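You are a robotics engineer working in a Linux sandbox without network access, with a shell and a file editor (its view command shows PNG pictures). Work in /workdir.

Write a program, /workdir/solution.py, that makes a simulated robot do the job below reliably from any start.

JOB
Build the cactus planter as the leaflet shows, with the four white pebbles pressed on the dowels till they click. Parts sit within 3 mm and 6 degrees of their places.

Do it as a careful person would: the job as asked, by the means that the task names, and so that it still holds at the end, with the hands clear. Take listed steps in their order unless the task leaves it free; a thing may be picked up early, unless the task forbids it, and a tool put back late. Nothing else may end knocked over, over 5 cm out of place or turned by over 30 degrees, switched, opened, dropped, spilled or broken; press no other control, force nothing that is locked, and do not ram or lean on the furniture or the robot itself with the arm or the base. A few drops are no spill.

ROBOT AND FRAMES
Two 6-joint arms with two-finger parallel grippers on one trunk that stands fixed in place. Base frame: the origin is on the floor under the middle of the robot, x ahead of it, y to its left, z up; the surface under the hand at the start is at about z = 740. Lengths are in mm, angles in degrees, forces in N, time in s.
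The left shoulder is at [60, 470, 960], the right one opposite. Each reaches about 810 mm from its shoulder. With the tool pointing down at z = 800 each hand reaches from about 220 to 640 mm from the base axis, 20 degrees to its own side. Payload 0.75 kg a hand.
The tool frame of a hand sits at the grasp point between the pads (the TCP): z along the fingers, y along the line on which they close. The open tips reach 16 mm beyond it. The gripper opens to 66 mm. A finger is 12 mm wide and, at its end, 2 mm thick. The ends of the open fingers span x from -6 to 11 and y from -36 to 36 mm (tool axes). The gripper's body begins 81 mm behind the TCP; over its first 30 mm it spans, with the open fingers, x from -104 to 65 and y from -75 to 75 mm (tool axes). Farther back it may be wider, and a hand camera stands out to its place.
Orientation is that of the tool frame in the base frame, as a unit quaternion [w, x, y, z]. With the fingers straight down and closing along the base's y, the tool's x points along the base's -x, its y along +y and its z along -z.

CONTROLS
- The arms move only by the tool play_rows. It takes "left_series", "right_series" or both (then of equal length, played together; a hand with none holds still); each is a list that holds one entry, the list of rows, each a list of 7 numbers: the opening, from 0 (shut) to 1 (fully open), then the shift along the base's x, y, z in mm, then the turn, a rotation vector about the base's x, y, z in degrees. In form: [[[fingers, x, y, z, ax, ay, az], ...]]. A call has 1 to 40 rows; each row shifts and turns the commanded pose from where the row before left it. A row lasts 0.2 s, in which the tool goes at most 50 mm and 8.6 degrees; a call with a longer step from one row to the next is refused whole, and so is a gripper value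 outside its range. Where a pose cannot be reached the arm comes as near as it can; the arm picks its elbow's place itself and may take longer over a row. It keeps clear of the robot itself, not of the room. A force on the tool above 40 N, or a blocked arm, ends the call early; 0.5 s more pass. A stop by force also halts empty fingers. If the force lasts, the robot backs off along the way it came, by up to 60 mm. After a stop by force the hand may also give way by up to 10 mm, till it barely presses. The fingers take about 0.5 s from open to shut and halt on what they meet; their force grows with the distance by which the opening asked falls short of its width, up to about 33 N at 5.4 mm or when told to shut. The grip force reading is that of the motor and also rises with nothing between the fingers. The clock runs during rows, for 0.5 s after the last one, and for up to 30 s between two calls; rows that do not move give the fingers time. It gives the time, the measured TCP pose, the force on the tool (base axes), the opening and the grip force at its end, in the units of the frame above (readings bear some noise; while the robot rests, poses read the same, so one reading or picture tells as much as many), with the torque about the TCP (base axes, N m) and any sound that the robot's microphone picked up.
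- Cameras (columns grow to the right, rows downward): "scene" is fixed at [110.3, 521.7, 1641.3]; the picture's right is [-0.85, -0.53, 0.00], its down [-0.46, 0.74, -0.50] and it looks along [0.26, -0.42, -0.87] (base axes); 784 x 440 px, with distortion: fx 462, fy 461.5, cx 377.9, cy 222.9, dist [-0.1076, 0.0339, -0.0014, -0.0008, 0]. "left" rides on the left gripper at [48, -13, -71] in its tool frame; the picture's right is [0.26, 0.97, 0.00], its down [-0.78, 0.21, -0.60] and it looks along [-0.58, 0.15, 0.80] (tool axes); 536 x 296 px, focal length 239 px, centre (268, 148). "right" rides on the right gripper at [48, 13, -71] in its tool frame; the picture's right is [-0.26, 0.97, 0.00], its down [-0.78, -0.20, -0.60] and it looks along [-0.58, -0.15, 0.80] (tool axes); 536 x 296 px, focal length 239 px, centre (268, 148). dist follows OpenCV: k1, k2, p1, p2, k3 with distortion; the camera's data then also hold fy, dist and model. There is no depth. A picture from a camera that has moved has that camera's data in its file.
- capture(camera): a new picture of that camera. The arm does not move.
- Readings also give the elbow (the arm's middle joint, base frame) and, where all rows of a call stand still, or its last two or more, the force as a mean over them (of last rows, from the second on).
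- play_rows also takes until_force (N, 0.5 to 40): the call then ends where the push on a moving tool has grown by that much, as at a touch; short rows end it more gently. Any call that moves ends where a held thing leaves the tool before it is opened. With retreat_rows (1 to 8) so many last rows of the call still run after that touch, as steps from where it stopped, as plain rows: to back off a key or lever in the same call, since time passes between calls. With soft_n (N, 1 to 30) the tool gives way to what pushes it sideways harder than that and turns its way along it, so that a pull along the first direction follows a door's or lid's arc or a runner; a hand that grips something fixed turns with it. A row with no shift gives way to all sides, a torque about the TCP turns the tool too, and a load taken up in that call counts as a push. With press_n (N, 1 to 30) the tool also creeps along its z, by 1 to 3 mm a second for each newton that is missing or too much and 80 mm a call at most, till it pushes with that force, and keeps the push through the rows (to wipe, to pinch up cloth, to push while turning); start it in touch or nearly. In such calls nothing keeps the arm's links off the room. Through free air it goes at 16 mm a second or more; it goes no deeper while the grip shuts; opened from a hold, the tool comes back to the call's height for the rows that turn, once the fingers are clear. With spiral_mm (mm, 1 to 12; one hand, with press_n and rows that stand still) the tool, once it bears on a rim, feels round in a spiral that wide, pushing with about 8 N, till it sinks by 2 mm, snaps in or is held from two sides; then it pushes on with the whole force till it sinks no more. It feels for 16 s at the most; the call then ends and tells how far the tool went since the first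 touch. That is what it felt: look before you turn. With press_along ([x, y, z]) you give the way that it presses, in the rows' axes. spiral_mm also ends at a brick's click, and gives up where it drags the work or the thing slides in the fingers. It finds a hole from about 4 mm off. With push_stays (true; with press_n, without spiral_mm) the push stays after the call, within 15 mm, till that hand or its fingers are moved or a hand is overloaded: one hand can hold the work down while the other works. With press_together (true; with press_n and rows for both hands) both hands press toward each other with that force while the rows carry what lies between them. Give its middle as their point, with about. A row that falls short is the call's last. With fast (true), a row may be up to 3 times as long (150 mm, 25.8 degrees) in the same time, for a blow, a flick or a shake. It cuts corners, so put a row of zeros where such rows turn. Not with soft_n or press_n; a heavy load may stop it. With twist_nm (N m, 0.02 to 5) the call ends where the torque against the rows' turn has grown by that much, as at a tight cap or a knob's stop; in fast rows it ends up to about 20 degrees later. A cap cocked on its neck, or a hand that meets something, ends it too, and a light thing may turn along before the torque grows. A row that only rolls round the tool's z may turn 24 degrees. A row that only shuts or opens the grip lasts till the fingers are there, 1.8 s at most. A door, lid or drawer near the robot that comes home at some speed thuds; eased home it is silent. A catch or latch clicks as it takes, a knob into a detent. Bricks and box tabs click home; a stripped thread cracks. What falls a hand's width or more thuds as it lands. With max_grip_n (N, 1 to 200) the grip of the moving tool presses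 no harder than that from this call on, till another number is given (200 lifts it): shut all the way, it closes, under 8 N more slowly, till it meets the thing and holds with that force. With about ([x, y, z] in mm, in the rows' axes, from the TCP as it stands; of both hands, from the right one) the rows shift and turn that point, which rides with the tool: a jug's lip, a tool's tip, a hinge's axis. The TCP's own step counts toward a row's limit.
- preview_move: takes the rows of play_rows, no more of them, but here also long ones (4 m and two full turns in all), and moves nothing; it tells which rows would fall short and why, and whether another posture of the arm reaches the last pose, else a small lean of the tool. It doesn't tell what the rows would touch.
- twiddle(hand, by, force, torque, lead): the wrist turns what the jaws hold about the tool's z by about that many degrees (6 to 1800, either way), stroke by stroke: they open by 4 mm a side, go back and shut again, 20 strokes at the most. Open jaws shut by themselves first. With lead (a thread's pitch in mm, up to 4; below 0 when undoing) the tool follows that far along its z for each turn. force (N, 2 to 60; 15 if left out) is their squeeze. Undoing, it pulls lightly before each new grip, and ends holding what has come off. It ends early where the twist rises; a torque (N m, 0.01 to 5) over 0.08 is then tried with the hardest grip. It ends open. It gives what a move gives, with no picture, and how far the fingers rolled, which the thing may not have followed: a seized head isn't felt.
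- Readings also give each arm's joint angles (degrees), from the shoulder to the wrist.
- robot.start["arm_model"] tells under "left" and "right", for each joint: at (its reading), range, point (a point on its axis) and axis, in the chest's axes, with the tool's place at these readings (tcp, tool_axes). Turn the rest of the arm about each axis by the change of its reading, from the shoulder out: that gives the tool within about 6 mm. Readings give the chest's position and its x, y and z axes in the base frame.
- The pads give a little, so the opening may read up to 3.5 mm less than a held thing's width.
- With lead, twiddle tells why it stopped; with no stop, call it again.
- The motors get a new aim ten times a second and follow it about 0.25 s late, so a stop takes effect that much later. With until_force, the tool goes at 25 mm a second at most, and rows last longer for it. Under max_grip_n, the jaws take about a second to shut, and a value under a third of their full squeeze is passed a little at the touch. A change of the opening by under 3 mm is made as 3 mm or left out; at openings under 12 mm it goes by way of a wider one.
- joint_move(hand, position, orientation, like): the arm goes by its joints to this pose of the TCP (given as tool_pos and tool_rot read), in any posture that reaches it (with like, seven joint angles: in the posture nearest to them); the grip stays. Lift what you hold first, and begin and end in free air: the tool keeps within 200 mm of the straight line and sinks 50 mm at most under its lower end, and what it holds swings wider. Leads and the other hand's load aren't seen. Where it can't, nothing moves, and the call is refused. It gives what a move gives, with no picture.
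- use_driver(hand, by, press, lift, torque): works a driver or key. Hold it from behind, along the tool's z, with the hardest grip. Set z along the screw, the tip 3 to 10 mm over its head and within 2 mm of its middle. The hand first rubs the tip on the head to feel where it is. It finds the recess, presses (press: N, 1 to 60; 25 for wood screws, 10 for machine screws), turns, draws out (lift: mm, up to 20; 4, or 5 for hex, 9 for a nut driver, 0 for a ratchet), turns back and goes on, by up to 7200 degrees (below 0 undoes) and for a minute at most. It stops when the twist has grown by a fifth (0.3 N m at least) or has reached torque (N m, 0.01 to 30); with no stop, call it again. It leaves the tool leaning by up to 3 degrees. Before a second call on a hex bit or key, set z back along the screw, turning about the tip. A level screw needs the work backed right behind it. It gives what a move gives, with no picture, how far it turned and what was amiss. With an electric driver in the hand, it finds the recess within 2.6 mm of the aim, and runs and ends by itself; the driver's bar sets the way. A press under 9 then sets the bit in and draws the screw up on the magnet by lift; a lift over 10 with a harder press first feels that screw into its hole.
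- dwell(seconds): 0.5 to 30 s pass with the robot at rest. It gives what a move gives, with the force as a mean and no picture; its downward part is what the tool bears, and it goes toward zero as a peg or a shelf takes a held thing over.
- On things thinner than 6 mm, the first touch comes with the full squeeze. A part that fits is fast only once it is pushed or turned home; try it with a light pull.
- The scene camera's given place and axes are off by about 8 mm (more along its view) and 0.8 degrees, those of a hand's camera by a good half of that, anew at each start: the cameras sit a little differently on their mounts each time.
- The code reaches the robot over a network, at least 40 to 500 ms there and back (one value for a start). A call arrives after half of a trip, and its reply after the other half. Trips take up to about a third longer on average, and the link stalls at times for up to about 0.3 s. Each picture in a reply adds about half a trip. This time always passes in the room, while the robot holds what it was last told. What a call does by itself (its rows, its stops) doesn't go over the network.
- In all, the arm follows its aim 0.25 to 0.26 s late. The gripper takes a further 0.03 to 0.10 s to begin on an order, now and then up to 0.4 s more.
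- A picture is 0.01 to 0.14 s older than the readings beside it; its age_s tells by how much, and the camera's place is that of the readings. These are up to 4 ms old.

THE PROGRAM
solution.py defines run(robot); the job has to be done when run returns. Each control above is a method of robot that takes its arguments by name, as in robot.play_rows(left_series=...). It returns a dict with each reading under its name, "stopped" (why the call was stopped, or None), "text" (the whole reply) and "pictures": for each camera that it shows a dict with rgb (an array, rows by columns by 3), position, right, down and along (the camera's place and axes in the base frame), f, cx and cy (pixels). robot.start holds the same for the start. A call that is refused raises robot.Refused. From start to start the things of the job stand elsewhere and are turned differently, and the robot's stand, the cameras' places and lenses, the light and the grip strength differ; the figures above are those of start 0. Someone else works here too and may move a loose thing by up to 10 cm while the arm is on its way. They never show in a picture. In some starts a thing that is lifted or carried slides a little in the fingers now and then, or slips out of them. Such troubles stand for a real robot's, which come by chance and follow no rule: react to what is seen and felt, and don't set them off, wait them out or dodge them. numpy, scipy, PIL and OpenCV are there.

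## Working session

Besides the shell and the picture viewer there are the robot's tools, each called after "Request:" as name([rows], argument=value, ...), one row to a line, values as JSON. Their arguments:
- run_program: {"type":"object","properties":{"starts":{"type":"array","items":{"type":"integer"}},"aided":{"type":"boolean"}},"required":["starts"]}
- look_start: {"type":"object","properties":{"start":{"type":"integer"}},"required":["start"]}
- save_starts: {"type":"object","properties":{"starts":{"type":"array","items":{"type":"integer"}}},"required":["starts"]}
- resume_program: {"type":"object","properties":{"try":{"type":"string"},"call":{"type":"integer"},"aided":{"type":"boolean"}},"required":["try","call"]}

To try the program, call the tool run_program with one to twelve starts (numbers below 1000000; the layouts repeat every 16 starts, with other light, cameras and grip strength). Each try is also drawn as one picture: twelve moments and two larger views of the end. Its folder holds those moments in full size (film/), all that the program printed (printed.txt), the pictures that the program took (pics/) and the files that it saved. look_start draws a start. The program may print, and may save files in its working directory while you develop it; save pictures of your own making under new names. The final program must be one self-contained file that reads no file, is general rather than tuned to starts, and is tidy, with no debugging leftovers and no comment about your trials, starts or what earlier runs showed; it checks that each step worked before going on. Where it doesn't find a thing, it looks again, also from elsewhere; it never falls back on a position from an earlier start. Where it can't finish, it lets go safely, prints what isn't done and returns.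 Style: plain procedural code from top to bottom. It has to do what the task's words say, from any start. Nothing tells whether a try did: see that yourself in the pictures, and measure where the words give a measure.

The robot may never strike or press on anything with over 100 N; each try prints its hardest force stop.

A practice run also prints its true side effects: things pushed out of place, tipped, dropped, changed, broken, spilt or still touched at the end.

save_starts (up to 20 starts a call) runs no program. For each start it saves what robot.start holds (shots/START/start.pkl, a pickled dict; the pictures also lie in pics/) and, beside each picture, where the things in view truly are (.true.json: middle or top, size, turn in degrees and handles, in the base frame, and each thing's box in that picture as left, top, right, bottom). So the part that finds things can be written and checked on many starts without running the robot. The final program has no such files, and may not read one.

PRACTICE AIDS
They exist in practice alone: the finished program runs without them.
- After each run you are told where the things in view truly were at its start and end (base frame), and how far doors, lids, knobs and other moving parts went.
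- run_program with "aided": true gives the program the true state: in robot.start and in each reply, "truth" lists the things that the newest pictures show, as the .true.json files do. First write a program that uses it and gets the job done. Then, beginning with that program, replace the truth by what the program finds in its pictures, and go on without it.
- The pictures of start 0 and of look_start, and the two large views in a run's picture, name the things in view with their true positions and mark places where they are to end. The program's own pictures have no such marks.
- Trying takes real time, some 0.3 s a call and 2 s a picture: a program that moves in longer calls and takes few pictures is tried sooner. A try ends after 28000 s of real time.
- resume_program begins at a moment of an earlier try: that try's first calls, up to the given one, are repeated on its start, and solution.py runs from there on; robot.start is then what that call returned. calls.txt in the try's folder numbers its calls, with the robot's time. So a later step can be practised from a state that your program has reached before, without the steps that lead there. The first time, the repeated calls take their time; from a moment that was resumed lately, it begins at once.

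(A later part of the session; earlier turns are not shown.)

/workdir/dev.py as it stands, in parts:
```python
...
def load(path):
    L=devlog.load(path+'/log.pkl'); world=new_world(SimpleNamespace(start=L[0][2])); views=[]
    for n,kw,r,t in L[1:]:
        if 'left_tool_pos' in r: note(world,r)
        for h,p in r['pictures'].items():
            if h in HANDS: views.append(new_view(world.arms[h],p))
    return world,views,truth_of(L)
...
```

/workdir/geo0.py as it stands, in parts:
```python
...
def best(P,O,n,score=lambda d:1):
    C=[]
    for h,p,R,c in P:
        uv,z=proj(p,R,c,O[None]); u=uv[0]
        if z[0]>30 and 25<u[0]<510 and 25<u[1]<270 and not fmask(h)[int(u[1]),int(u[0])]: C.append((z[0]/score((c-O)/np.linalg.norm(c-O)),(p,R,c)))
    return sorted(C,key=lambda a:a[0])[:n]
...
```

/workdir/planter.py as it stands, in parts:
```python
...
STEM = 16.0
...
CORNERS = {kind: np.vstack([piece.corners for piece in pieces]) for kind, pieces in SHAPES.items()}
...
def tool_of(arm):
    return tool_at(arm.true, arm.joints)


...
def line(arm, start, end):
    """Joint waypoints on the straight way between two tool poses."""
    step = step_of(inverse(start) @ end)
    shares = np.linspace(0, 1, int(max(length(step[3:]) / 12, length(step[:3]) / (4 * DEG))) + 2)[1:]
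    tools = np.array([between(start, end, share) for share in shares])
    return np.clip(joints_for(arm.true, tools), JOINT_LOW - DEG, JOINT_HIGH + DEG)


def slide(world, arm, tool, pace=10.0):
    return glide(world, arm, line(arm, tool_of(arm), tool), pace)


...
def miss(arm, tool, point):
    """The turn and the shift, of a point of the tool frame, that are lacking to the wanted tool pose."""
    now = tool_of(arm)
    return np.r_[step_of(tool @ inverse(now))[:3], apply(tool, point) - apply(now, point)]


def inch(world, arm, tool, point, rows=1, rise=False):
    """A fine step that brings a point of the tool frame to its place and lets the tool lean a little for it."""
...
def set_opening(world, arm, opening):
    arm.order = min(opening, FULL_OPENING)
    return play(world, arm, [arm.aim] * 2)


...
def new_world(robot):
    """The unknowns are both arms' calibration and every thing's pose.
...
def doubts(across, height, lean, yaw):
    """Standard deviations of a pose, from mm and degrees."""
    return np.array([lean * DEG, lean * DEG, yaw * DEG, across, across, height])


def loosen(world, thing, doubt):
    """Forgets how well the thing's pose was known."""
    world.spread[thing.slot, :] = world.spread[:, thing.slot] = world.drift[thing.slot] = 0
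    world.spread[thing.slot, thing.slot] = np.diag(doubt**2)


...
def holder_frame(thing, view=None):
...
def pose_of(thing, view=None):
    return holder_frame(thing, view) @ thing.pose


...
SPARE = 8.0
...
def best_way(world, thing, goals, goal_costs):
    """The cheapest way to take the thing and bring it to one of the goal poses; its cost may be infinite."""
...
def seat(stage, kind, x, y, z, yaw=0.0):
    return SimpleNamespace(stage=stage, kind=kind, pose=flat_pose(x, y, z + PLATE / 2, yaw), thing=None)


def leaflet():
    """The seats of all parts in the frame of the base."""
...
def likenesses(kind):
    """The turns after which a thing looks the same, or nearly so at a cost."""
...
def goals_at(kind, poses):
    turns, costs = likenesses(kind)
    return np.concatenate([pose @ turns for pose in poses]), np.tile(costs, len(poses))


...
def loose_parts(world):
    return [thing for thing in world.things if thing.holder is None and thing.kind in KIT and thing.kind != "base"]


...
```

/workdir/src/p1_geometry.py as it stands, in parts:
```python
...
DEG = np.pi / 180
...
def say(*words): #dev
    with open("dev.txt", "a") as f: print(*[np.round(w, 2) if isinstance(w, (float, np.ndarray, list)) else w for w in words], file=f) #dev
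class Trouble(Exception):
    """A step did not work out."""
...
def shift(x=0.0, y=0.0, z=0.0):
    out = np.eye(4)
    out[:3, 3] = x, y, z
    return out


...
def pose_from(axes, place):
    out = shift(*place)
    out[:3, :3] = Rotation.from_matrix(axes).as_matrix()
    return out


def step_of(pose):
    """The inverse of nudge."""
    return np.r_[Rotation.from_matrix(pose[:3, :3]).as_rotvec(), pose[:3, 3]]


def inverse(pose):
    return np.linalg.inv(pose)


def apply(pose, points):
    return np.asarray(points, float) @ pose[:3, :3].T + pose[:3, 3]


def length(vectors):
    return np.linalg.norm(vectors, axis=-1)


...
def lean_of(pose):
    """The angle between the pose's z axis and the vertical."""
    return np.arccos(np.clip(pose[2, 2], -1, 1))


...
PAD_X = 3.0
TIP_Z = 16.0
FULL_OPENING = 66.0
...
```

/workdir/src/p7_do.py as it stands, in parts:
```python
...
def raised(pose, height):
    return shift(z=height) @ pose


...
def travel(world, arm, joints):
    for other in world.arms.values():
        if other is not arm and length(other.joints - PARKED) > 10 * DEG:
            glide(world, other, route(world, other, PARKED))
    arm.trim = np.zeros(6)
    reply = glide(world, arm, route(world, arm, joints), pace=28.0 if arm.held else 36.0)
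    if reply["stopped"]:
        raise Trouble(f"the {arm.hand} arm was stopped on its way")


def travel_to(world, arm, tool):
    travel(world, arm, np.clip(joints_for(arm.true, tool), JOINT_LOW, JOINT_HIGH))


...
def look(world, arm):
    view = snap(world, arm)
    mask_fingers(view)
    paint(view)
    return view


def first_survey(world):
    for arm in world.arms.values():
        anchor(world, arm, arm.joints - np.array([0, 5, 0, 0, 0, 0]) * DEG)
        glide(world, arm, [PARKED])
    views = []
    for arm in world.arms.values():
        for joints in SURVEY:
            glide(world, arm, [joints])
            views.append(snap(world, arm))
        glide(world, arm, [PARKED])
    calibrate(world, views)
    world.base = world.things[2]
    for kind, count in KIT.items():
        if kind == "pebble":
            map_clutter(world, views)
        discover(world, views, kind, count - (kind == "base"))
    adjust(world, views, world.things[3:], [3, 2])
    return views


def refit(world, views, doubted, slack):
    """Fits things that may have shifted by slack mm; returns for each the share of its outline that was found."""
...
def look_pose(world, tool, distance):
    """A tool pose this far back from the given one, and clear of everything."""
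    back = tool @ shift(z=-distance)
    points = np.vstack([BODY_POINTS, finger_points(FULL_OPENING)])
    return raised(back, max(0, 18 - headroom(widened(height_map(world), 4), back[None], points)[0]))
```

```bash
cd /workdir && cat build.sh devlog.py dev.py pics.py t.py layouts.py tail_survey.py tail_exp.py; cat evalfind.py ev.sh; ls runs | tail -30
```

```text
#!/bin/bash
# build.sh -> planter.py ; build.sh final -> solution.py without #dev lines ; build.sh TAIL.py -> solution.py = planter.py + tail
cd /workdir
cat src/p[0-9]*.py > planter.py
if [ "$1" = final ]; then grep -v '#dev$' planter.py > solution.py
elif [ -n "$1" ]; then cat planter.py "$1" > solution.py; fi
import pickle, time
class Log:
    """dev wrapper: records every call and reply"""
    def __init__(s, robot):
        s.robot=robot; s.start=robot.start; s.Refused=robot.Refused
        s.f=open('log.pkl','wb'); s.n=0; s.t0=time.time(); s.put('start',{},robot.start)
    def put(s,name,kw,r):
        r=dict(r); r['pictures']={c:dict(p) for c,p in r.get('pictures',{}).items()}
        pickle.dump((name,kw,r,time.time()-s.t0),s.f); s.f.flush()
    def __getattr__(s,name):
        def call(**kw):
            s.n+=1
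            r=getattr(s.robot,name)(**kw); s.put(name,kw,r); return r
        return call
def load(path):
    out=[]
    with open(path,'rb') as f:
        while True:
            try: out.append(pickle.load(f))
            except EOFError: return out
import os
os.environ['OPENBLAS_NUM_THREADS']='1'
from planter import *
import devlog, plot, pickle, glob, time, json
np.set_printoptions(precision=2,suppress=True,linewidth=200)
KIND={'planter base':'base','gravel bed':'bed','pebble finial':'pebble','round pebble cactus':'round cactus','tall pebble cactus':'tall cactus','flat pebble cactus':'flat cactus'}
def truth_of(L):
    D={}
    for n,kw,r,t in L:
        for t in r.get('truth',[]):
            if 'yaw' in t and KIND.get(t['name'],t['name']) in SHAPES: D.setdefault((t['name'],tuple(t['centre'])),t)
    return list(D.values())
def true_pose(t):
    k=KIND.get(t['name'],t['name']); C=CORNERS[k]
    z=t['foot_top_z'][0]-C[:,2].min()+2.6*(k=='base') if t['tilt']<1 else t['centre'][2]
    return k,flat_pose(*t['centre'][:2],z,t['yaw']*DEG)
def load(path):
    L=devlog.load(path+'/log.pkl'); world=new_world(SimpleNamespace(start=L[0][2])); views=[]
    for n,kw,r,t in L[1:]:
        if 'left_tool_pos' in r: note(world,r)
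        for h,p in r['pictures'].items():
            if h in HANDS: views.append(new_view(world.arms[h],p))
    return world,views,truth_of(L)
def draw(world,view,things=None,z=2,reach=2,crop=None,gamma=1):
    things=things or world.things
    im=cv2.resize((255*(view.rgb[...,::-1]/255.)**gamma).astype(np.uint8),None,fx=z,fy=z,interpolation=cv2.INTER_CUBIC)
    e=find_edges(world,view,things,reach)
    for p,n,o,t in zip(e.pixels,e.normals,e.off,e.trust):
        a=((p+.5)*z-.5)*16; b=((p+n*o+.5)*z-.5)*16
        cv2.circle(im,tuple(a.astype(int)),int(10+2*z),(0,255,0) if t>0 and abs(o)<1 else (0,0,255) if t==0 else (255,0,255),-1,cv2.LINE_AA,4)
        if t>0: cv2.line(im,tuple(a.astype(int)),tuple(b.astype(int)),(255,0,255),1,cv2.LINE_AA,4)
    if crop is not None:
        c=(pixels_of(view,camera_of(view),crop[0])*z).astype(int); w=crop[1]; im=cv2.copyMakeBorder(im,w,w,w,w,0); c=np.clip(c,0,[536*z,296*z]); im=im[c[1]:c[1]+2*w,c[0]:c[0]+2*w]
    return im
def save(ims,n,name='a',f=1):
    g=plot.grid(ims,n); cv2.imwrite(f'/workdir/v/{name}.png',g if f==1 else cv2.resize(g,None,fx=f,fy=f,interpolation=cv2.INTER_AREA))
def jac(build,q):
    L=arm_links(build,q); o=tool_at(build,q)[:3,3]
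    return np.array([twists(l,o)[:,ax]*(1 if ax==1 else build.side) for l,ax in zip(L,(2,1,1,0,1,0))]).T
from dev import *
import sys
def pics(path,first=0,last=None,cams=('left','right','scene')):
    out=[]
    for i,(n,kw,r,t) in enumerate(devlog.load(path+'/log.pkl')):
        if i<first or last and i>last: continue
        for c,p in r['pictures'].items():
            if c in cams:
                im=np.ascontiguousarray(np.array(p['rgb'],np.uint8)[...,::-1])
                if c=='scene': im=im[60:356,100:636].copy()
                cv2.putText(im,'%d %s'%(i,c),(3,14),0,.5,(0,255,255)); out.append(im)
    return out
if __name__=='__main__':
    a=sys.argv; ims=pics(glob.glob('runs/'+a[1])[0],int(a[2]),int(a[3])); print(len(ims)); save(ims[::int(a[5]) if len(a)>5 else 1],int(a[4]),f=min(1,1500/536/int(a[4])))
from dev import *
import layouts
def saved(s):
    world=new_world(SimpleNamespace(start=devlog.load(glob.glob(f'runs/00[78]_start{s}')[0]+'/log.pkl')[0][2]))
    arms,world.things,world.spread,world.clutter=pickle.load(open(f'v/w{s}.pkl','rb')); world.base=world.things[2]; world.seats=leaflet()
    for h,a in world.arms.items(): a.joints=PARKED.copy(); a.true=arms[h].true; a.table_colour=arms[h].table_colour
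    return world
if __name__=='__main__':
  ims=[]
  for s in range(32,48):
    world=saved(s); t0=time.time(); sites,costs=ranked_sites(world)
    clear=[t.kind for t in loose_parts(world) if in_the_way(world,t,sites[:1])[0]]
    print(s%16,'%.1f s'%(time.time()-t0),'stay %.1f best %.1f reach %.1f'%(costs[-1],costs[0],site_costs(world,sites[:1])[0]),clear)
    ims.append(layouts.top([(t.kind,t.pose) for t in world.things],str(s%16),extra=[('base',sites[0])]))
  save(ims,4)
from dev import *
COL={'slat board':(230,200,150),'cactus board':(230,200,150),'base':(40,120,220),'long slat':(40,40,40),'short slat':(40,40,220),'pebble':(160,160,160),'bed':(120,120,120),'round cactus':(80,220,150),'tall cactus':(30,120,30),'flat cactus':(150,170,20)}
def px(p,s=.36): p=np.atleast_2d(p); return np.c_[(560-p[:,1])*s,(760-p[:,0])*s].round().astype(np.int32)
def top(items,title='',s=.36,extra=()):
    im=np.full((int(560*s),int(1140*s),3),255,np.uint8)
    for y in(470,-470):
        for r,c in((596,(0,170,0)),(690,(0,0,255))): cv2.circle(im,tuple(px([60,y],s)[0].tolist()),int(r*s),c,1,cv2.LINE_AA)
    for k,p in sorted(items,key=lambda kp:kp[1][2,3]-20*('board' in kp[0])):
        for pc in SHAPES[k]:
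            cv2.fillConvexPoly(im,cv2.convexHull(px(apply(p,pc.corners),s)),COL[k] if pc is SHAPES[k][0] else (0,0,0),cv2.LINE_AA)
    for k,p in extra: cv2.polylines(im,[cv2.convexHull(px(apply(p,SHAPES[k][0].corners),s))],True,(255,0,255),1,cv2.LINE_AA)
    cv2.putText(im,title,(3,14),0,.5,(0,0,0)); cv2.rectangle(im,(0,0),im.shape[1::-1],(0,0,0),2)
    return im
if __name__=='__main__':
    ims=[]
    for s in range(32,48):
        T=truth_of(devlog.load(glob.glob(f'runs/00[78]_start{s}')[0]+'/log.pkl')); ims.append(top([true_pose(t) for t in T],str(s%16)))
    save(ims,4)

SURVEY = np.array([[-10, 10, 102, 26, 97, -10], [13, 3, 94, 10, 104, 0], [15, 26, 83, -1, 100, 46], [-22, 20, 84, 44, 71, 105], [-12, 8, 87, 36, 66, 134], [30, 35, 43, 31, 109, 47], [44, 33, 54, 35, 84, 59], [43, 45, 54, 33, 48, 38], [67, 20, 64, 1, 96, 48], [66, 28, 82, -39, 78, -116], [34, 34, 72, -34, 60, -140], [55, 35, 58, -28, 63, -111], [37, 49, 30, -10, 82, -149], [-8, 22, 75, -8, 86, -111]])*DEG
def run(robot):
    import sys,pickle; sys.path.insert(0,'/workdir'); import devlog
    robot=devlog.Log(robot)
    world=new_world(robot)
    for arm in world.arms.values():
        anchor(world,arm,arm.joints-np.array([0,5,0,0,0,0])*DEG); glide(world,arm,[PARKED])
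    for arm in world.arms.values():
        for k,q in enumerate(SURVEY):
            r=glide(world,arm,[q]); q1=arm.joints
            if r['stopped']: print(arm.hand,k,r['stopped'])
            robot.capture(camera=arm.hand)
        glide(world,arm,[PARKED])

def run(robot):
    import sys,pickle; sys.path.insert(0,'/workdir'); import devlog
    robot=devlog.Log(robot)
    world=new_world(robot); arm=world.arms['right']; out=[]
    mode=int(__import__('os').getcwd()[-1])
    for a in world.arms.values():
        anchor(world,a,a.joints-np.array([0,5,0,0,0,0])*DEG); glide(world,a,[PARKED])
    q=np.array([45,42,50,4,85,-11] if mode%2==0 else [35,22,85,4,72,-11])*DEG
    glide(world,arm,[q])
    def rec(tag,r): out.append((tag,r['time'],arm.joints/DEG,arm.aim/DEG,r['right_ft_force']))
    a0=aim_for(arm,q); rec('shake',play(world,arm,a0+SHAKE))
    def raw(rows,**kw): return note(world,robot.play_rows(right_series=[[[1,*map(float,r)] for r in rows]],**kw))
    Z=[0]*6
    if mode<2:
        for k in range(14): rec('tiny',raw([[0,0,.02*(-1)**k,0,0,0],Z,Z]))
        for k in range(14): rec('roll',raw([[0,0,0,0,0,2*(-1)**k],Z,Z]))
        for k in range(14): rec('z2',raw([[0,0,2*(-1)**k,0,0,0],Z,Z]))
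        for k in range(14): rec('z2x8',raw([[0,0,.25*(-1)**k,0,0,0]]*8+[Z]))
        for k in range(14): rec('z20',raw([[0,0,-10*(-1)**k,0,0,0]]*2+[Z]))
        for k in range(14): rec('shake',play(world,arm,a0+SHAKE))
    else:
        for k in range(12): anchor(world,arm,q); rec('jm',note(world,robot.dwell(seconds=.5)))
        for k in range(12): rec('until',raw([[0,0,-5*(-1)**k,0,0,0]]*4,until_force=30))
        for k in range(12): rec('soft',raw([[0,0,-5*(-1)**k,0,0,0]]*4,soft_n=25))
        for k in range(12): rec('press',raw([Z]*4,press_n=3,press_along=[0,0,(-1)**k])); print(out[-1][1],tool_of(arm)[:3,3].round(1)) if k<4 else 0
    pickle.dump(out,open('out.pkl','wb'))
from dev import *
import sys
def compare(world,T,verbose=False):
    """align by rigid 2D fit, then list errors"""
    pairs=[];miss=[]
    for t in T:
        k,p=true_pose(t); C=[th for th in world.things if th.kind==k]
        def centre(th):
            X=apply(pose_of(th),np.array([CORNERS[k].min(0)+CORNERS[k].max(0)])/2)[0]; return X
        if not C: miss.append(k); continue
        th=min(C,key=lambda th:length(centre(th)[:2]-p[:2,3]))
        if length(centre(th)[:2]-p[:2,3])>30: miss.append(k); continue
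        pairs.append((th,t,centre(th),p))
    A=np.array([c[:2] for th,t,c,p in pairs]);B=np.array([p[:2,3] for th,t,c,p in pairs]); a=A-A.mean(0);b=B-B.mean(0)
    ang=np.arctan2((a[:,0]*b[:,1]-a[:,1]*b[:,0]).sum(),(a*b).sum()); E=a@turn(2,ang)[:2,:2].T-b; out=[]
    for (th,t,c,p),e in zip(pairs,E):
        P=pose_of(th); lean=lean_of(P)/DEG; per=360 if th.kind=='cactus board' else 180; dy=((yaw_of(P)+ang)/DEG-t['yaw']+per/2)%per-per/2
        if 'slat' in th.kind: lean=min(lean,180-lean)
        bad=length(e)>1.8 or abs(lean-t['tilt'])>6 or (abs(dy)>5 and not any(k in th.kind for k in('pebble','round','tall'))) or getattr(th,'share',1)<.56
        if bad or verbose: out.append('%s e%.1f lean%.0f/%d yaw%.0f z%.1f sh%.2f sc%.2f'%(th.kind,length(e),lean,t['tilt'],dy,c[2]-t['centre'][2],getattr(th,'share',1),getattr(th,'score',1)))
    return 'rms %.2f off %s'%(np.sqrt((E**2).sum(1).mean()),np.r_[B.mean(0)-A.mean(0),ang/DEG].round(1)),miss,len(world.things)-len(pairs),out
def find_all(world,views):
    t0=time.process_time(); calibrate(world,views); t1=time.process_time()
    for kind,count in KIT.items():
        if kind=='pebble': map_clutter(world,views)
        if kind!='base': discover(world,views,kind,count)
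    adjust(world,views,world.things[3:],[3,2])
    return 'cpu %.0f+%.0f'%(t1-t0,time.process_time()-t1)+str(world.trials)
if __name__=='__main__':
    for s in sys.argv[1:]:
        world,views,T=load(glob.glob(f'runs/00[78]_start{s}')[0]); c=find_all(world,views)
        print(s,c,*compare(world,T),flush=True)
        pickle.dump((world.arms,world.things,world.spread,world.clutter),open(f'v/w{s}.pkl','wb'))
#!/bin/bash
cd /workdir; (python evalfind.py 32 33 34 35 36 37 38 39 > v/e1.txt 2>&1 & python evalfind.py 40 41 42 43 44 45 46 47 > v/e2.txt 2>&1; wait); cat v/e1.txt v/e2.txt
005_start11
005_start3
005_start5
005_start8
006_start20
006_start21
006_start23
007_start32
007_start33
007_start34
007_start35
007_start36
007_start37
007_start38
007_start39
008_start40
008_start41
008_start42
008_start43
008_start44
008_start45
008_start46
008_start47
009_start36
009_start40
010_start40
011_start40
011_start41
011_start42
011_start43
```

View /workdir/start0/pics/000_scene.png

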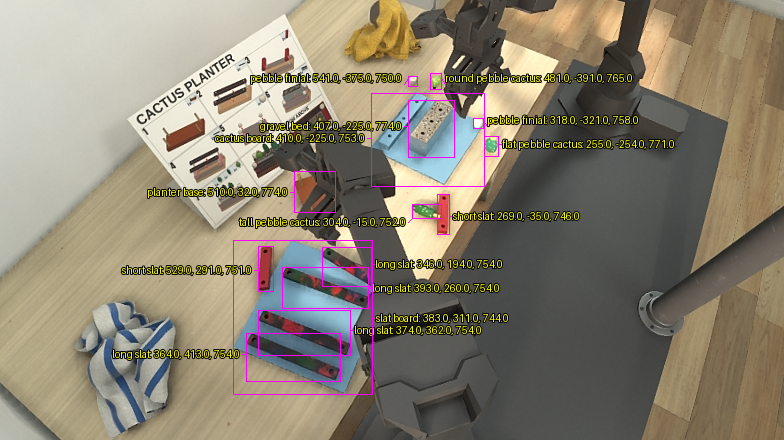

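```bash
cd /workdir && ./build.sh && python t.py
```

```text
0 0.2 s stay 39.4 best 12.8 reach 9.7 []
1 0.1 s stay 19.6 best 14.3 reach 4.8 ['long slat', 'tall cactus']
2 0.2 s stay 48.3 best 12.0 reach 7.2 ['long slat']
3 0.1 s stay 29.2 best 13.1 reach 6.6 ['pebble']
4 0.2 s stay 39.0 best 13.1 reach 9.5 []
5 0.2 s stay 101.9 best 17.4 reach 5.5 ['long slat', 'tall cactus', 'pebble']
6 0.2 s stay 86.7 best 14.4 reach 4.1 ['long slat', 'pebble', 'pebble']
7 0.2 s stay 60.2 best 16.6 reach 10.6 ['short slat']
8 0.2 s stay 86.1 best 11.7 reach 5.0 ['short slat', 'pebble']
9 0.1 s stay 21.6 best 9.0 reach 4.3 ['short slat']
10 0.2 s stay 48.7 best 14.9 reach 6.4 ['short slat', 'pebble', 'pebble']
11 0.1 s stay 41.8 best 19.6 reach 15.0 ['short slat']
12 0.1 s stay 29.8 best 18.3 reach 10.3 ['pebble', 'pebble']
13 0.1 s stay 29.7 best 10.0 reach 5.5 ['pebble']
14 0.1 s stay 11.1 best 10.3 reach 4.6 ['short slat']
15 0.2 s stay 59.3 best 13.1 reach 8.9 ['long slat']
```

View /workdir/v/a.png

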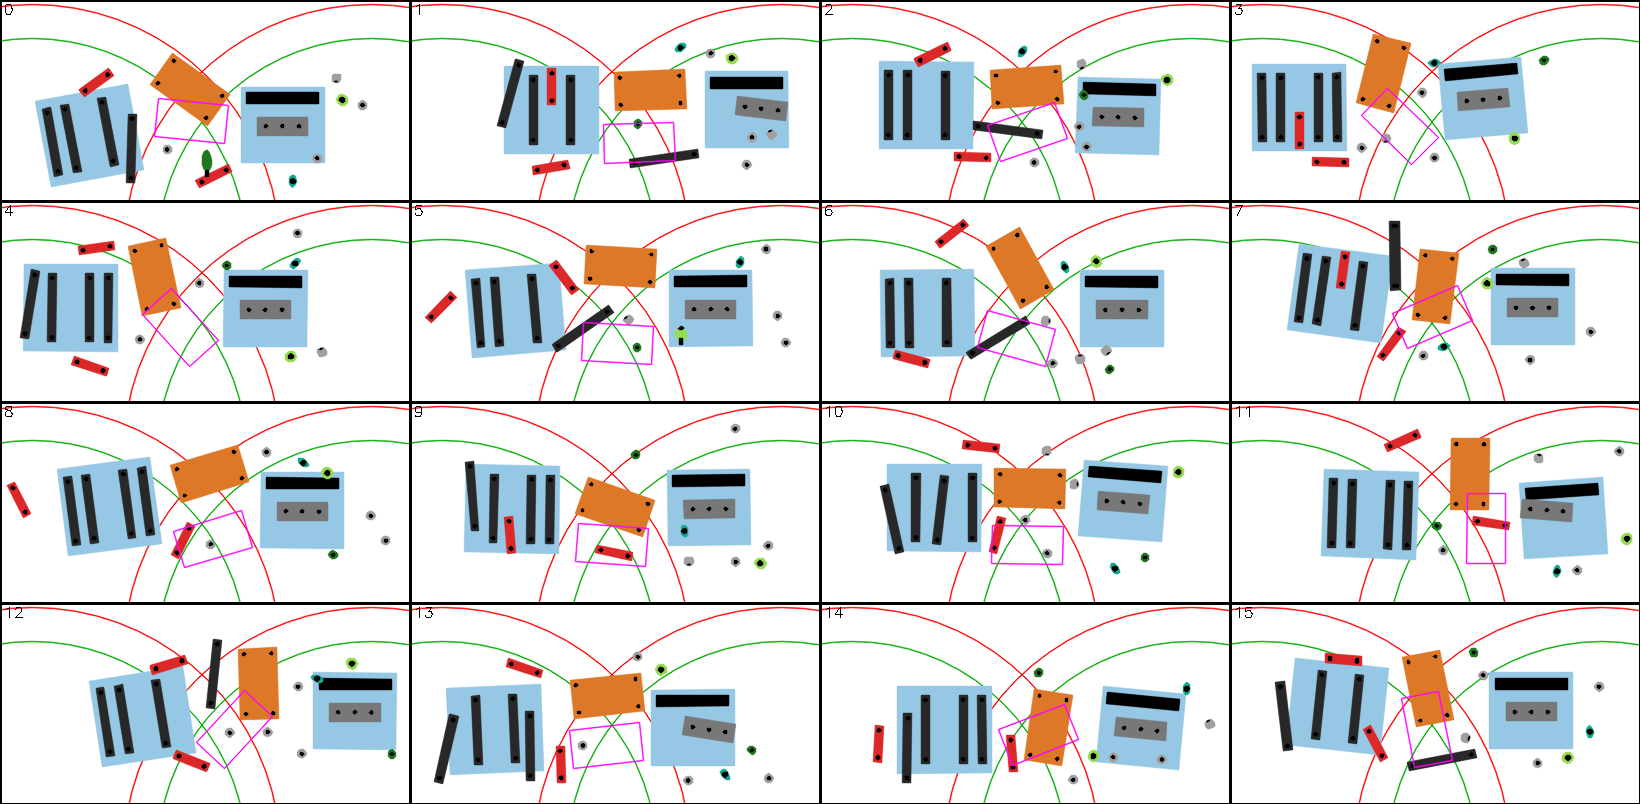

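```bash
cd /workdir && python - <<'E'
import re
s=open('src/p7_do.py').read()
s=s.replace("    arm.trim = np.zeros(6)\n","")
s=s.replace("    world.base = world.things[2]\n","    world.base, world.seats = world.things[2], leaflet()\n")
open('src/p7_do.py','w').write(s)
E
git mv 2>/dev/null; mv src/p7_do.py src/p7_look.py
cat > src/p8_handle.py <<'E'


# ---------------------------------------------------------------- taking and putting

HELD_DOUBT = np.r_[np.array([1.5, 6, 1.5]) * DEG, 3, 0.6, 3]
BASE_DOUBT = doubts(3, 0.3, 0.1, 1.5)
ENTRY = {0: 50.0, 1: 37.0, 2: 24.0, 3: 11.0, 4: 39.0, 5: STEM}


def tie(world, thing, holder, doubt):
    """Gives the thing a new holder and leaves it where it is."""
    pose = pose_of(thing)
    thing.holder = holder
    thing.pose = inverse(holder_frame(thing)) @ pose
    loosen(world, thing, doubt)


def creep(world, arm, tool, point, slack, stride=2.5):
    """Lowers the tool to its pose in fine steps, staying within slack of the plumb line.

    Returns how far above the pose it has met something."""
    lag = waits = 0
    for _ in range(40):
        lack = miss(arm, tool, point)
        gap, aside = -lack[5], length(lack[3:5]) + 80 * abs(lack[2]) * (slack < 1)
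        say("  creep", lack[:3] / DEG, lack[3:], "lag", lag) #dev
        waits = waits + 1 if aside > slack + max(gap - 8, 0) / 4 and waits < 3 else 0
        if gap < 0.8 and not waits or lag > 6:
            break
        step = 0 if waits else min(gap, max(stride, (gap - 8) / 2))
        inch(world, arm, raised(tool, gap - step), point)
        sunk = gap + miss(arm, tool, point)[5]
        lag = lag + step - sunk if sunk < 0.4 * max(step, 1.5) else 0
    return gap


def take(world, thing, goals):
    """Looks at the thing and grips it in the way that suits one of the goal poses best."""
    way = best_way(world, thing, *goals)
    for _ in range(3):
        if not np.isfinite(way.cost):
            raise Trouble(f"the {thing.kind} is out of reach")
        arm, planned = way.arm, way.tool
        arm.order = min(way.width + 2 * SPARE, FULL_OPENING)
        travel_to(world, arm, look_pose(world, way.tool, 70))
        before = thing.pose
        views = [look(world, arm)]
        shares = refit(world, views, [(thing, doubts(4, 2, 4, 4))], 6)
        say("take", thing.kind, arm.hand, "cost", way.cost, "share", shares, "moved", step_of(inverse(before) @ thing.pose) / ([DEG] * 3 + [1] * 3)) #dev
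        way = best_way(world, thing, *goals)
        if np.isfinite(way.cost) and way.arm is arm and length(step_of(inverse(planned) @ way.tool)[:3]) < 20 * DEG:
            break
    top = apply(thing.pose, CORNERS[thing.kind])[:, 2].max()
    slide(world, arm, raised(way.tool, top - way.tool[2, 3] + TIP_Z + 10), 15)
    before = thing.pose
    shares = refit(world, [look(world, arm)], [(thing, doubts(1.5, 1, 2, 1.5))], 2)
    say(" hover share", shares, "moved", step_of(inverse(before) @ thing.pose) / ([DEG] * 3 + [1] * 3), "tilt", (np.pi - lean_of(way.tool)) / DEG) #dev
    tool = shift(*(apply(thing.pose, way.point) - apply(before, way.point))) @ way.tool
    slide(world, arm, raised(tool, 5), 7)
    creep(world, arm, tool, [PAD_X, 0, 8], 2.0)
    set_opening(world, arm, 0)
    say(" grip", arm.opening, "of", way.width) #dev
    if not -5 < arm.opening - way.width < 3:
        raise Trouble(f"the {thing.kind} was not gripped")
    arm.held = thing
    tie(world, thing, arm, HELD_DOUBT)
    point = apply(thing.pose, way.point)
    thing.pose = shift(point[0], 0, point[2]) @ pose_from(inverse(way.hold)[:3, :3], (0, 0, 0)) @ shift(*-way.point)
    return way


def check_hold(world, arm, others=()):
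    before = [thing.pose for thing in (arm.held, *[thing for thing, _ in others])] #dev
    shares = refit(world, [look(world, arm)], [(arm.held, HELD_DOUBT), *others], 4)
    for b, t, s in zip(before, (arm.held, *[thing for thing, _ in others]), shares): say("  fit", t.kind, s, step_of(inverse(b) @ t.pose) / ([DEG] * 3 + [1] * 3)) #dev
    return shares


def let_go(world, arm, width):
    arm.held = None
    set_opening(world, arm, width + 2 * SPARE)
    slide(world, arm, raised(tool_of(arm), 45), 10)


def fit_in(world, seat, way):
    arm, thing, base = way.arm, way.thing, world.base
    entry = ENTRY[seat.stage]
    turns = likenesses(thing.kind)[0]
    target = seat.pose @ turns[length((base.pose @ seat.pose @ turns - way.goal).reshape(-1, 16)).argmin()]

    def tool(height):
        return raised(base.pose @ target, height) @ inverse(thing.pose)

    slide(world, arm, raised(tool_of(arm), 35), 8)
    check_hold(world, arm)
    travel_to(world, arm, tool(entry + 32))
    check_hold(world, arm, [(base, BASE_DOUBT)])
    for attempt in range(4):
        slide(world, arm, tool(entry + 12), 6)
        check_hold(world, arm, [(base, BASE_DOUBT / 4)])
        creep(world, arm, tool(entry + 4), thing.pose[:3, 3], 0.6)
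        check_hold(world, arm, [(base, BASE_DOUBT / 8)])
        gap = creep(world, arm, tool(entry - 7), thing.pose[:3, 3], 0.6)
        say(" entry gap", gap) #dev
        check_hold(world, arm, [(base, BASE_DOUBT / 2)])
        if gap < 3:
            break
    gap = creep(world, arm, tool(-1), thing.pose[:3, 3], 3, 5)
    say(" seat gap", gap) #dev
    check_hold(world, arm, [(base, BASE_DOUBT)])
    let_go(world, arm, way.width)
    thing.holder, thing.pose = base, target
    shares = refit(world, [look(world, arm)], [(thing, doubts(1.5, 2, 2, 1.5)), (base, BASE_DOUBT)], 4)
    say("placed", thing.kind, shares, step_of(inverse(target) @ thing.pose) / ([DEG] * 3 + [1] * 3)) #dev
    seat.thing = thing


def fill(world, seats):
    options = []
    for thing in loose_parts(world):
        own = [seat for seat in seats if seat.kind == thing.kind]
        if own:
            goals = goals_at(thing.kind, [world.base.pose @ seat.pose for seat in own])
            options.append((best_way(world, thing, *goals).cost, thing, goals, own))
    cost, thing, goals, own = min(options, key=lambda option: option[0])
    way = take(world, thing, goals)
    fit_in(world, min(own, key=lambda seat: length((world.base.pose @ seat.pose - way.goal)[:3, 3])), way)
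E
cat > tail_dev.py <<'E'


def keep(world):
    import pickle
    robot, world.robot = world.robot, None
    pickle.dump(world, open(f'state_{robot.n}.pkl', 'wb')); world.robot = robot
    say('=== state', robot.n)


def run(robot):
    import sys, pickle, os, time; sys.path.insert(0, '/workdir'); import devlog
    np.set_printoptions(precision=2, suppress=True, linewidth=200)
    robot = devlog.Log(robot)
    if robot.start['time'] > 5:
        path, n = open('/workdir/v/resume.txt').read().split()
        world = pickle.load(open(f'/workdir/runs/{path}/state_{n}.pkl', 'rb')); world.robot = robot; robot.n = int(n)
    else:
        world = new_world(robot); first_survey(world)
    for _ in range(4):
        keep(world)
        empty = [seat for seat in world.seats if seat.thing is None]
        fill(world, [seat for seat in empty if seat.stage == empty[0].stage])
    keep(world)
    print('cpu', time.process_time())
E
./build.sh tail_dev.py && python -c "import solution"
```

```text
(no output)
```

Request:
run_program(starts=[46,41,33], aided=true)

```text
start 46: the program ran to its end; ended at 484 s after 381 calls; force stops 0; side effects: none; picture: runs/012_start46/film.png
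truly, at the start (base frame, mm): planter base middle [415.0, -73.0, 774.0], turned 171.0 degrees; long slat middle [410.0, 111.0, 754.0], turned 0.0 degrees; long slat middle [410.0, 163.0, 754.0], turned 0.0 degrees; long slat middle [410.0, 267.0, 754.0], turned 0.0 degrees; long slat middle [359.0, 317.0, 754.0], turned 179.0 degrees; short slat middle [343.0, 29.0, 746.0], turned -175.0 degrees; short slat middle [371.0, 397.0, 746.0], turned 177.0 degrees; gravel bed middle [410.0, -329.0, 774.0], turned -95.0 degrees; round pebble cactus middle [335.0, -198.0, 765.0], turned 142.0 degrees; tall pebble cactus middle [566.0, -46.0, 775.0], turned 132.0 degrees; flat pebble cactus middle [521.0, -457.0, 771.0], turned -180.0 degrees; pebble finial middle [423.0, -522.0, 750.0], turned 93.0 degrees; pebble finial middle [326.0, -387.0, 758.0], turned 84.0 degrees; pebble finial middle [270.0, -142.0, 750.0], turned -15.0 degrees; pebble finial middle [332.0, -253.0, 758.0], turned -21.0 degrees; slat board middle [410.0, 215.0, 744.0], turned -90.0 degrees
truly, at the end (base frame, mm): planter base middle [415.0, -71.0, 774.0], turned 171.0 degrees; long slat middle [410.0, -110.0, 764.0], turned -9.0 degrees; long slat middle [422.0, -34.0, 764.0], turned 171.0 degrees; long slat middle [410.0, 267.0, 754.0], turned 0.0 degrees; long slat middle [359.0, 317.0, 754.0], turned 179.0 degrees; short slat middle [499.0, -79.0, 814.0], turned -99.0 degrees; short slat middle [333.0, -59.0, 777.0], turned -99.0 degrees; gravel bed middle [410.0, -329.0, 774.0], turned -95.0 degrees; round pebble cactus middle [335.0, -198.0, 765.0], turned 142.0 degrees; tall pebble cactus middle [566.0, -46.0, 775.0], turned 132.0 degrees; flat pebble cactus middle [521.0, -457.0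, 771.0], turned -180.0 degrees; pebble finial middle [423.0, -522.0, 750.0], turned 93.0 degrees; pebble finial middle [326.0, -387.0, 758.0], turned 84.0 degrees; pebble finial middle [270.0, -142.0, 750.0], turned -15.0 degrees; pebble finial middle [332.0, -253.0, 758.0], turned -21.0 degrees; leaflet middle [752.0, -19.0, 873.0], turned -79.0 degrees
cpu 20.36906755

start 41: the program crashed; ended at 219 s after 118 calls; force stops 0; side effects: none; picture: runs/012_start41/film.png
truly, at the start (base frame, mm): planter base middle [464.0, -14.0, 774.0], turned 70.0 degrees; long slat middle [459.0, 167.0, 754.0], turned -2.0 degrees; long slat middle [460.0, 219.0, 754.0], turned -2.0 degrees; long slat middle [463.0, 323.0, 754.0], turned -2.0 degrees; long slat middle [498.0, 382.0, 754.0], turned 4.0 degrees; short slat middle [337.0, -11.0, 746.0], turned -103.0 degrees; short slat middle [390.0, 278.0, 754.0], turned 3.0 degrees; gravel bed middle [456.0, -275.0, 774.0], turned -90.0 degrees; round pebble cactus middle [304.0, -415.0, 765.0], turned 84.0 degrees; tall pebble cactus middle [609.0, -73.0, 775.0], turned -44.0 degrees; flat pebble cactus middle [396.0, -206.0, 779.0], turned 9.0 degrees; pebble finial middle [678.0, -349.0, 750.0], turned -54.0 degrees; pebble finial middle [311.0, -217.0, 750.0], turned -39.0 degrees; pebble finial middle [309.0, -346.0, 750.0], turned -157.0 degrees; pebble finial middle [353.0, -437.0, 750.0], turned 20.0 degrees; slat board middle [462.0, 271.0, 744.0], turned -92.0 degrees
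truly, at the end (base frame, mm): planter base middle [463.0, -13.0, 774.0], turned 70.0 degrees; long slat middle [459.0, 167.0, 754.0], turned -2.0 degrees; long slat middle [460.0, 219.0, 754.0], turned -2.0 degrees; long slat middle [463.0, 323.0, 754.0], turned -2.0 degrees; long slat middle [428.0, 0.0, 764.0], turned 70.0 degrees; short slat middle [337.0, -11.0, 746.0], turned -103.0 degrees; short slat middle [390.0, 278.0, 754.0], turned 3.0 degrees; gravel bed middle [456.0, -275.0, 774.0], turned -90.0 degrees; tall pebble cactus middle [609.0, -73.0, 775.0], turned -44.0 degrees; flat pebble cactus middle [396.0, -206.0, 779.0], turned 9.0 degrees; pebble finial middle [678.0, -349.0, 750.0], turned -54.0 degrees; pebble finial middle [311.0, -217.0, 750.0], turned -39.0 degrees; slat board middle [462.0, 271.0, 744.0], turned -92.0 degrees; cactus board middle [459.0, -275.0, 753.0], turned -90.0 degrees; leaflet middle [837.0, 9.0, 873.0], turned -73.0 degrees
Traceback (most recent call last):
  File "solution.py", line 1513, in run
    fill(world, [seat for seat in empty if seat.stage == empty[0].stage])
    ~~~~^^^^^^^^^^^^^^^^^^^^^^^^^^^^^^^^^^^^^^^^^^^^^^^^^^^^^^^^^^^^^^^^^
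  File "solution.py", line 1490, in fill
    way = take(world, thing, goals)
  File "solution.py", line 1406, in take
    raise Trouble(f"the {thing.kind} is out of reach")
<run_path>.Trouble: the long slat is out of reach

start 33: the program crashed; ended at 202 s after 118 calls; force stops 0; side effects: none; picture: runs/012_start33/film.png
truly, at the start (base frame, mm): planter base middle [514.0, -107.0, 774.0], turned -88.0 degrees; long slat middle [325.0, -147.0, 746.0], turned -82.0 degrees; long slat middle [460.0, 113.0, 754.0], turned 0.0 degrees; long slat middle [460.0, 217.0, 754.0], turned 0.0 degrees; long slat middle [505.0, 280.0, 754.0], turned -16.0 degrees; short slat middle [300.0, 169.0, 746.0], turned 101.0 degrees; short slat middle [524.0, 165.0, 754.0], turned 0.0 degrees; gravel bed middle [462.0, -431.0, 774.0], turned -97.0 degrees; round pebble cactus middle [604.0, -334.0, 765.0], turned -105.0 degrees; tall pebble cactus middle [420.0, -73.0, 775.0], turned 154.0 degrees; flat pebble cactus middle [632.0, -191.0, 771.0], turned 122.0 degrees; pebble finial middle [384.0, -390.0, 758.0], turned 157.0 degrees; pebble finial middle [307.0, -376.0, 750.0], turned -158.0 degrees; pebble finial middle [391.0, -445.0, 758.0], turned -99.0 degrees; pebble finial middle [617.0, -275.0, 750.0], turned 20.0 degrees; slat board middle [460.0, 165.0, 744.0], turned -90.0 degrees
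truly, at the end (base frame, mm): planter base middle [513.0, -110.0, 774.0], turned -88.0 degrees; long slat middle [475.0, -111.0, 764.0], turned 92.0 degrees; long slat middle [460.0, 113.0, 754.0], turned 0.0 degrees; long slat middle [460.0, 217.0, 754.0], turned 0.0 degrees; long slat middle [505.0, 280.0, 754.0], turned -16.0 degrees; short slat middle [300.0, 169.0, 746.0], turned 101.0 degrees; short slat middle [524.0, 165.0, 754.0], turned 0.0 degrees; gravel bed middle [462.0, -431.0, 774.0], turned -97.0 degrees; round pebble cactus middle [604.0, -334.0, 765.0], turned -105.0 degrees; tall pebble cactus middle [420.0, -73.0, 775.0], turned 154.0 degrees; flat pebble cactus middle [632.0, -191.0, 771.0], turned 122.0 degrees; pebble finial middle [384.0, -390.0, 758.0], turned 157.0 degrees; pebble finial middle [307.0, -376.0, 750.0], turned -158.0 degrees; pebble finial middle [391.0, -445.0, 758.0], turned -99.0 degrees; pebble finial middle [617.0, -275.0, 750.0], turned 20.0 degrees; cactus board middle [460.0, -375.0, 753.0], turned -90.0 degrees
Traceback (most recent call last):
  File "solution.py", line 1513, in run
    fill(world, [seat for seat in empty if seat.stage == empty[0].stage])
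    ~~~~^^^^^^^^^^^^^^^^^^^^^^^^^^^^^^^^^^^^^^^^^^^^^^^^^^^^^^^^^^^^^^^^^
  File "solution.py", line 1490, in fill
    way = take(world, thing, goals)
  File "solution.py", line 1406, in take
    raise Trouble(f"the {thing.kind} is out of reach")
<run_path>.Trouble: the long slat is out of reach
```

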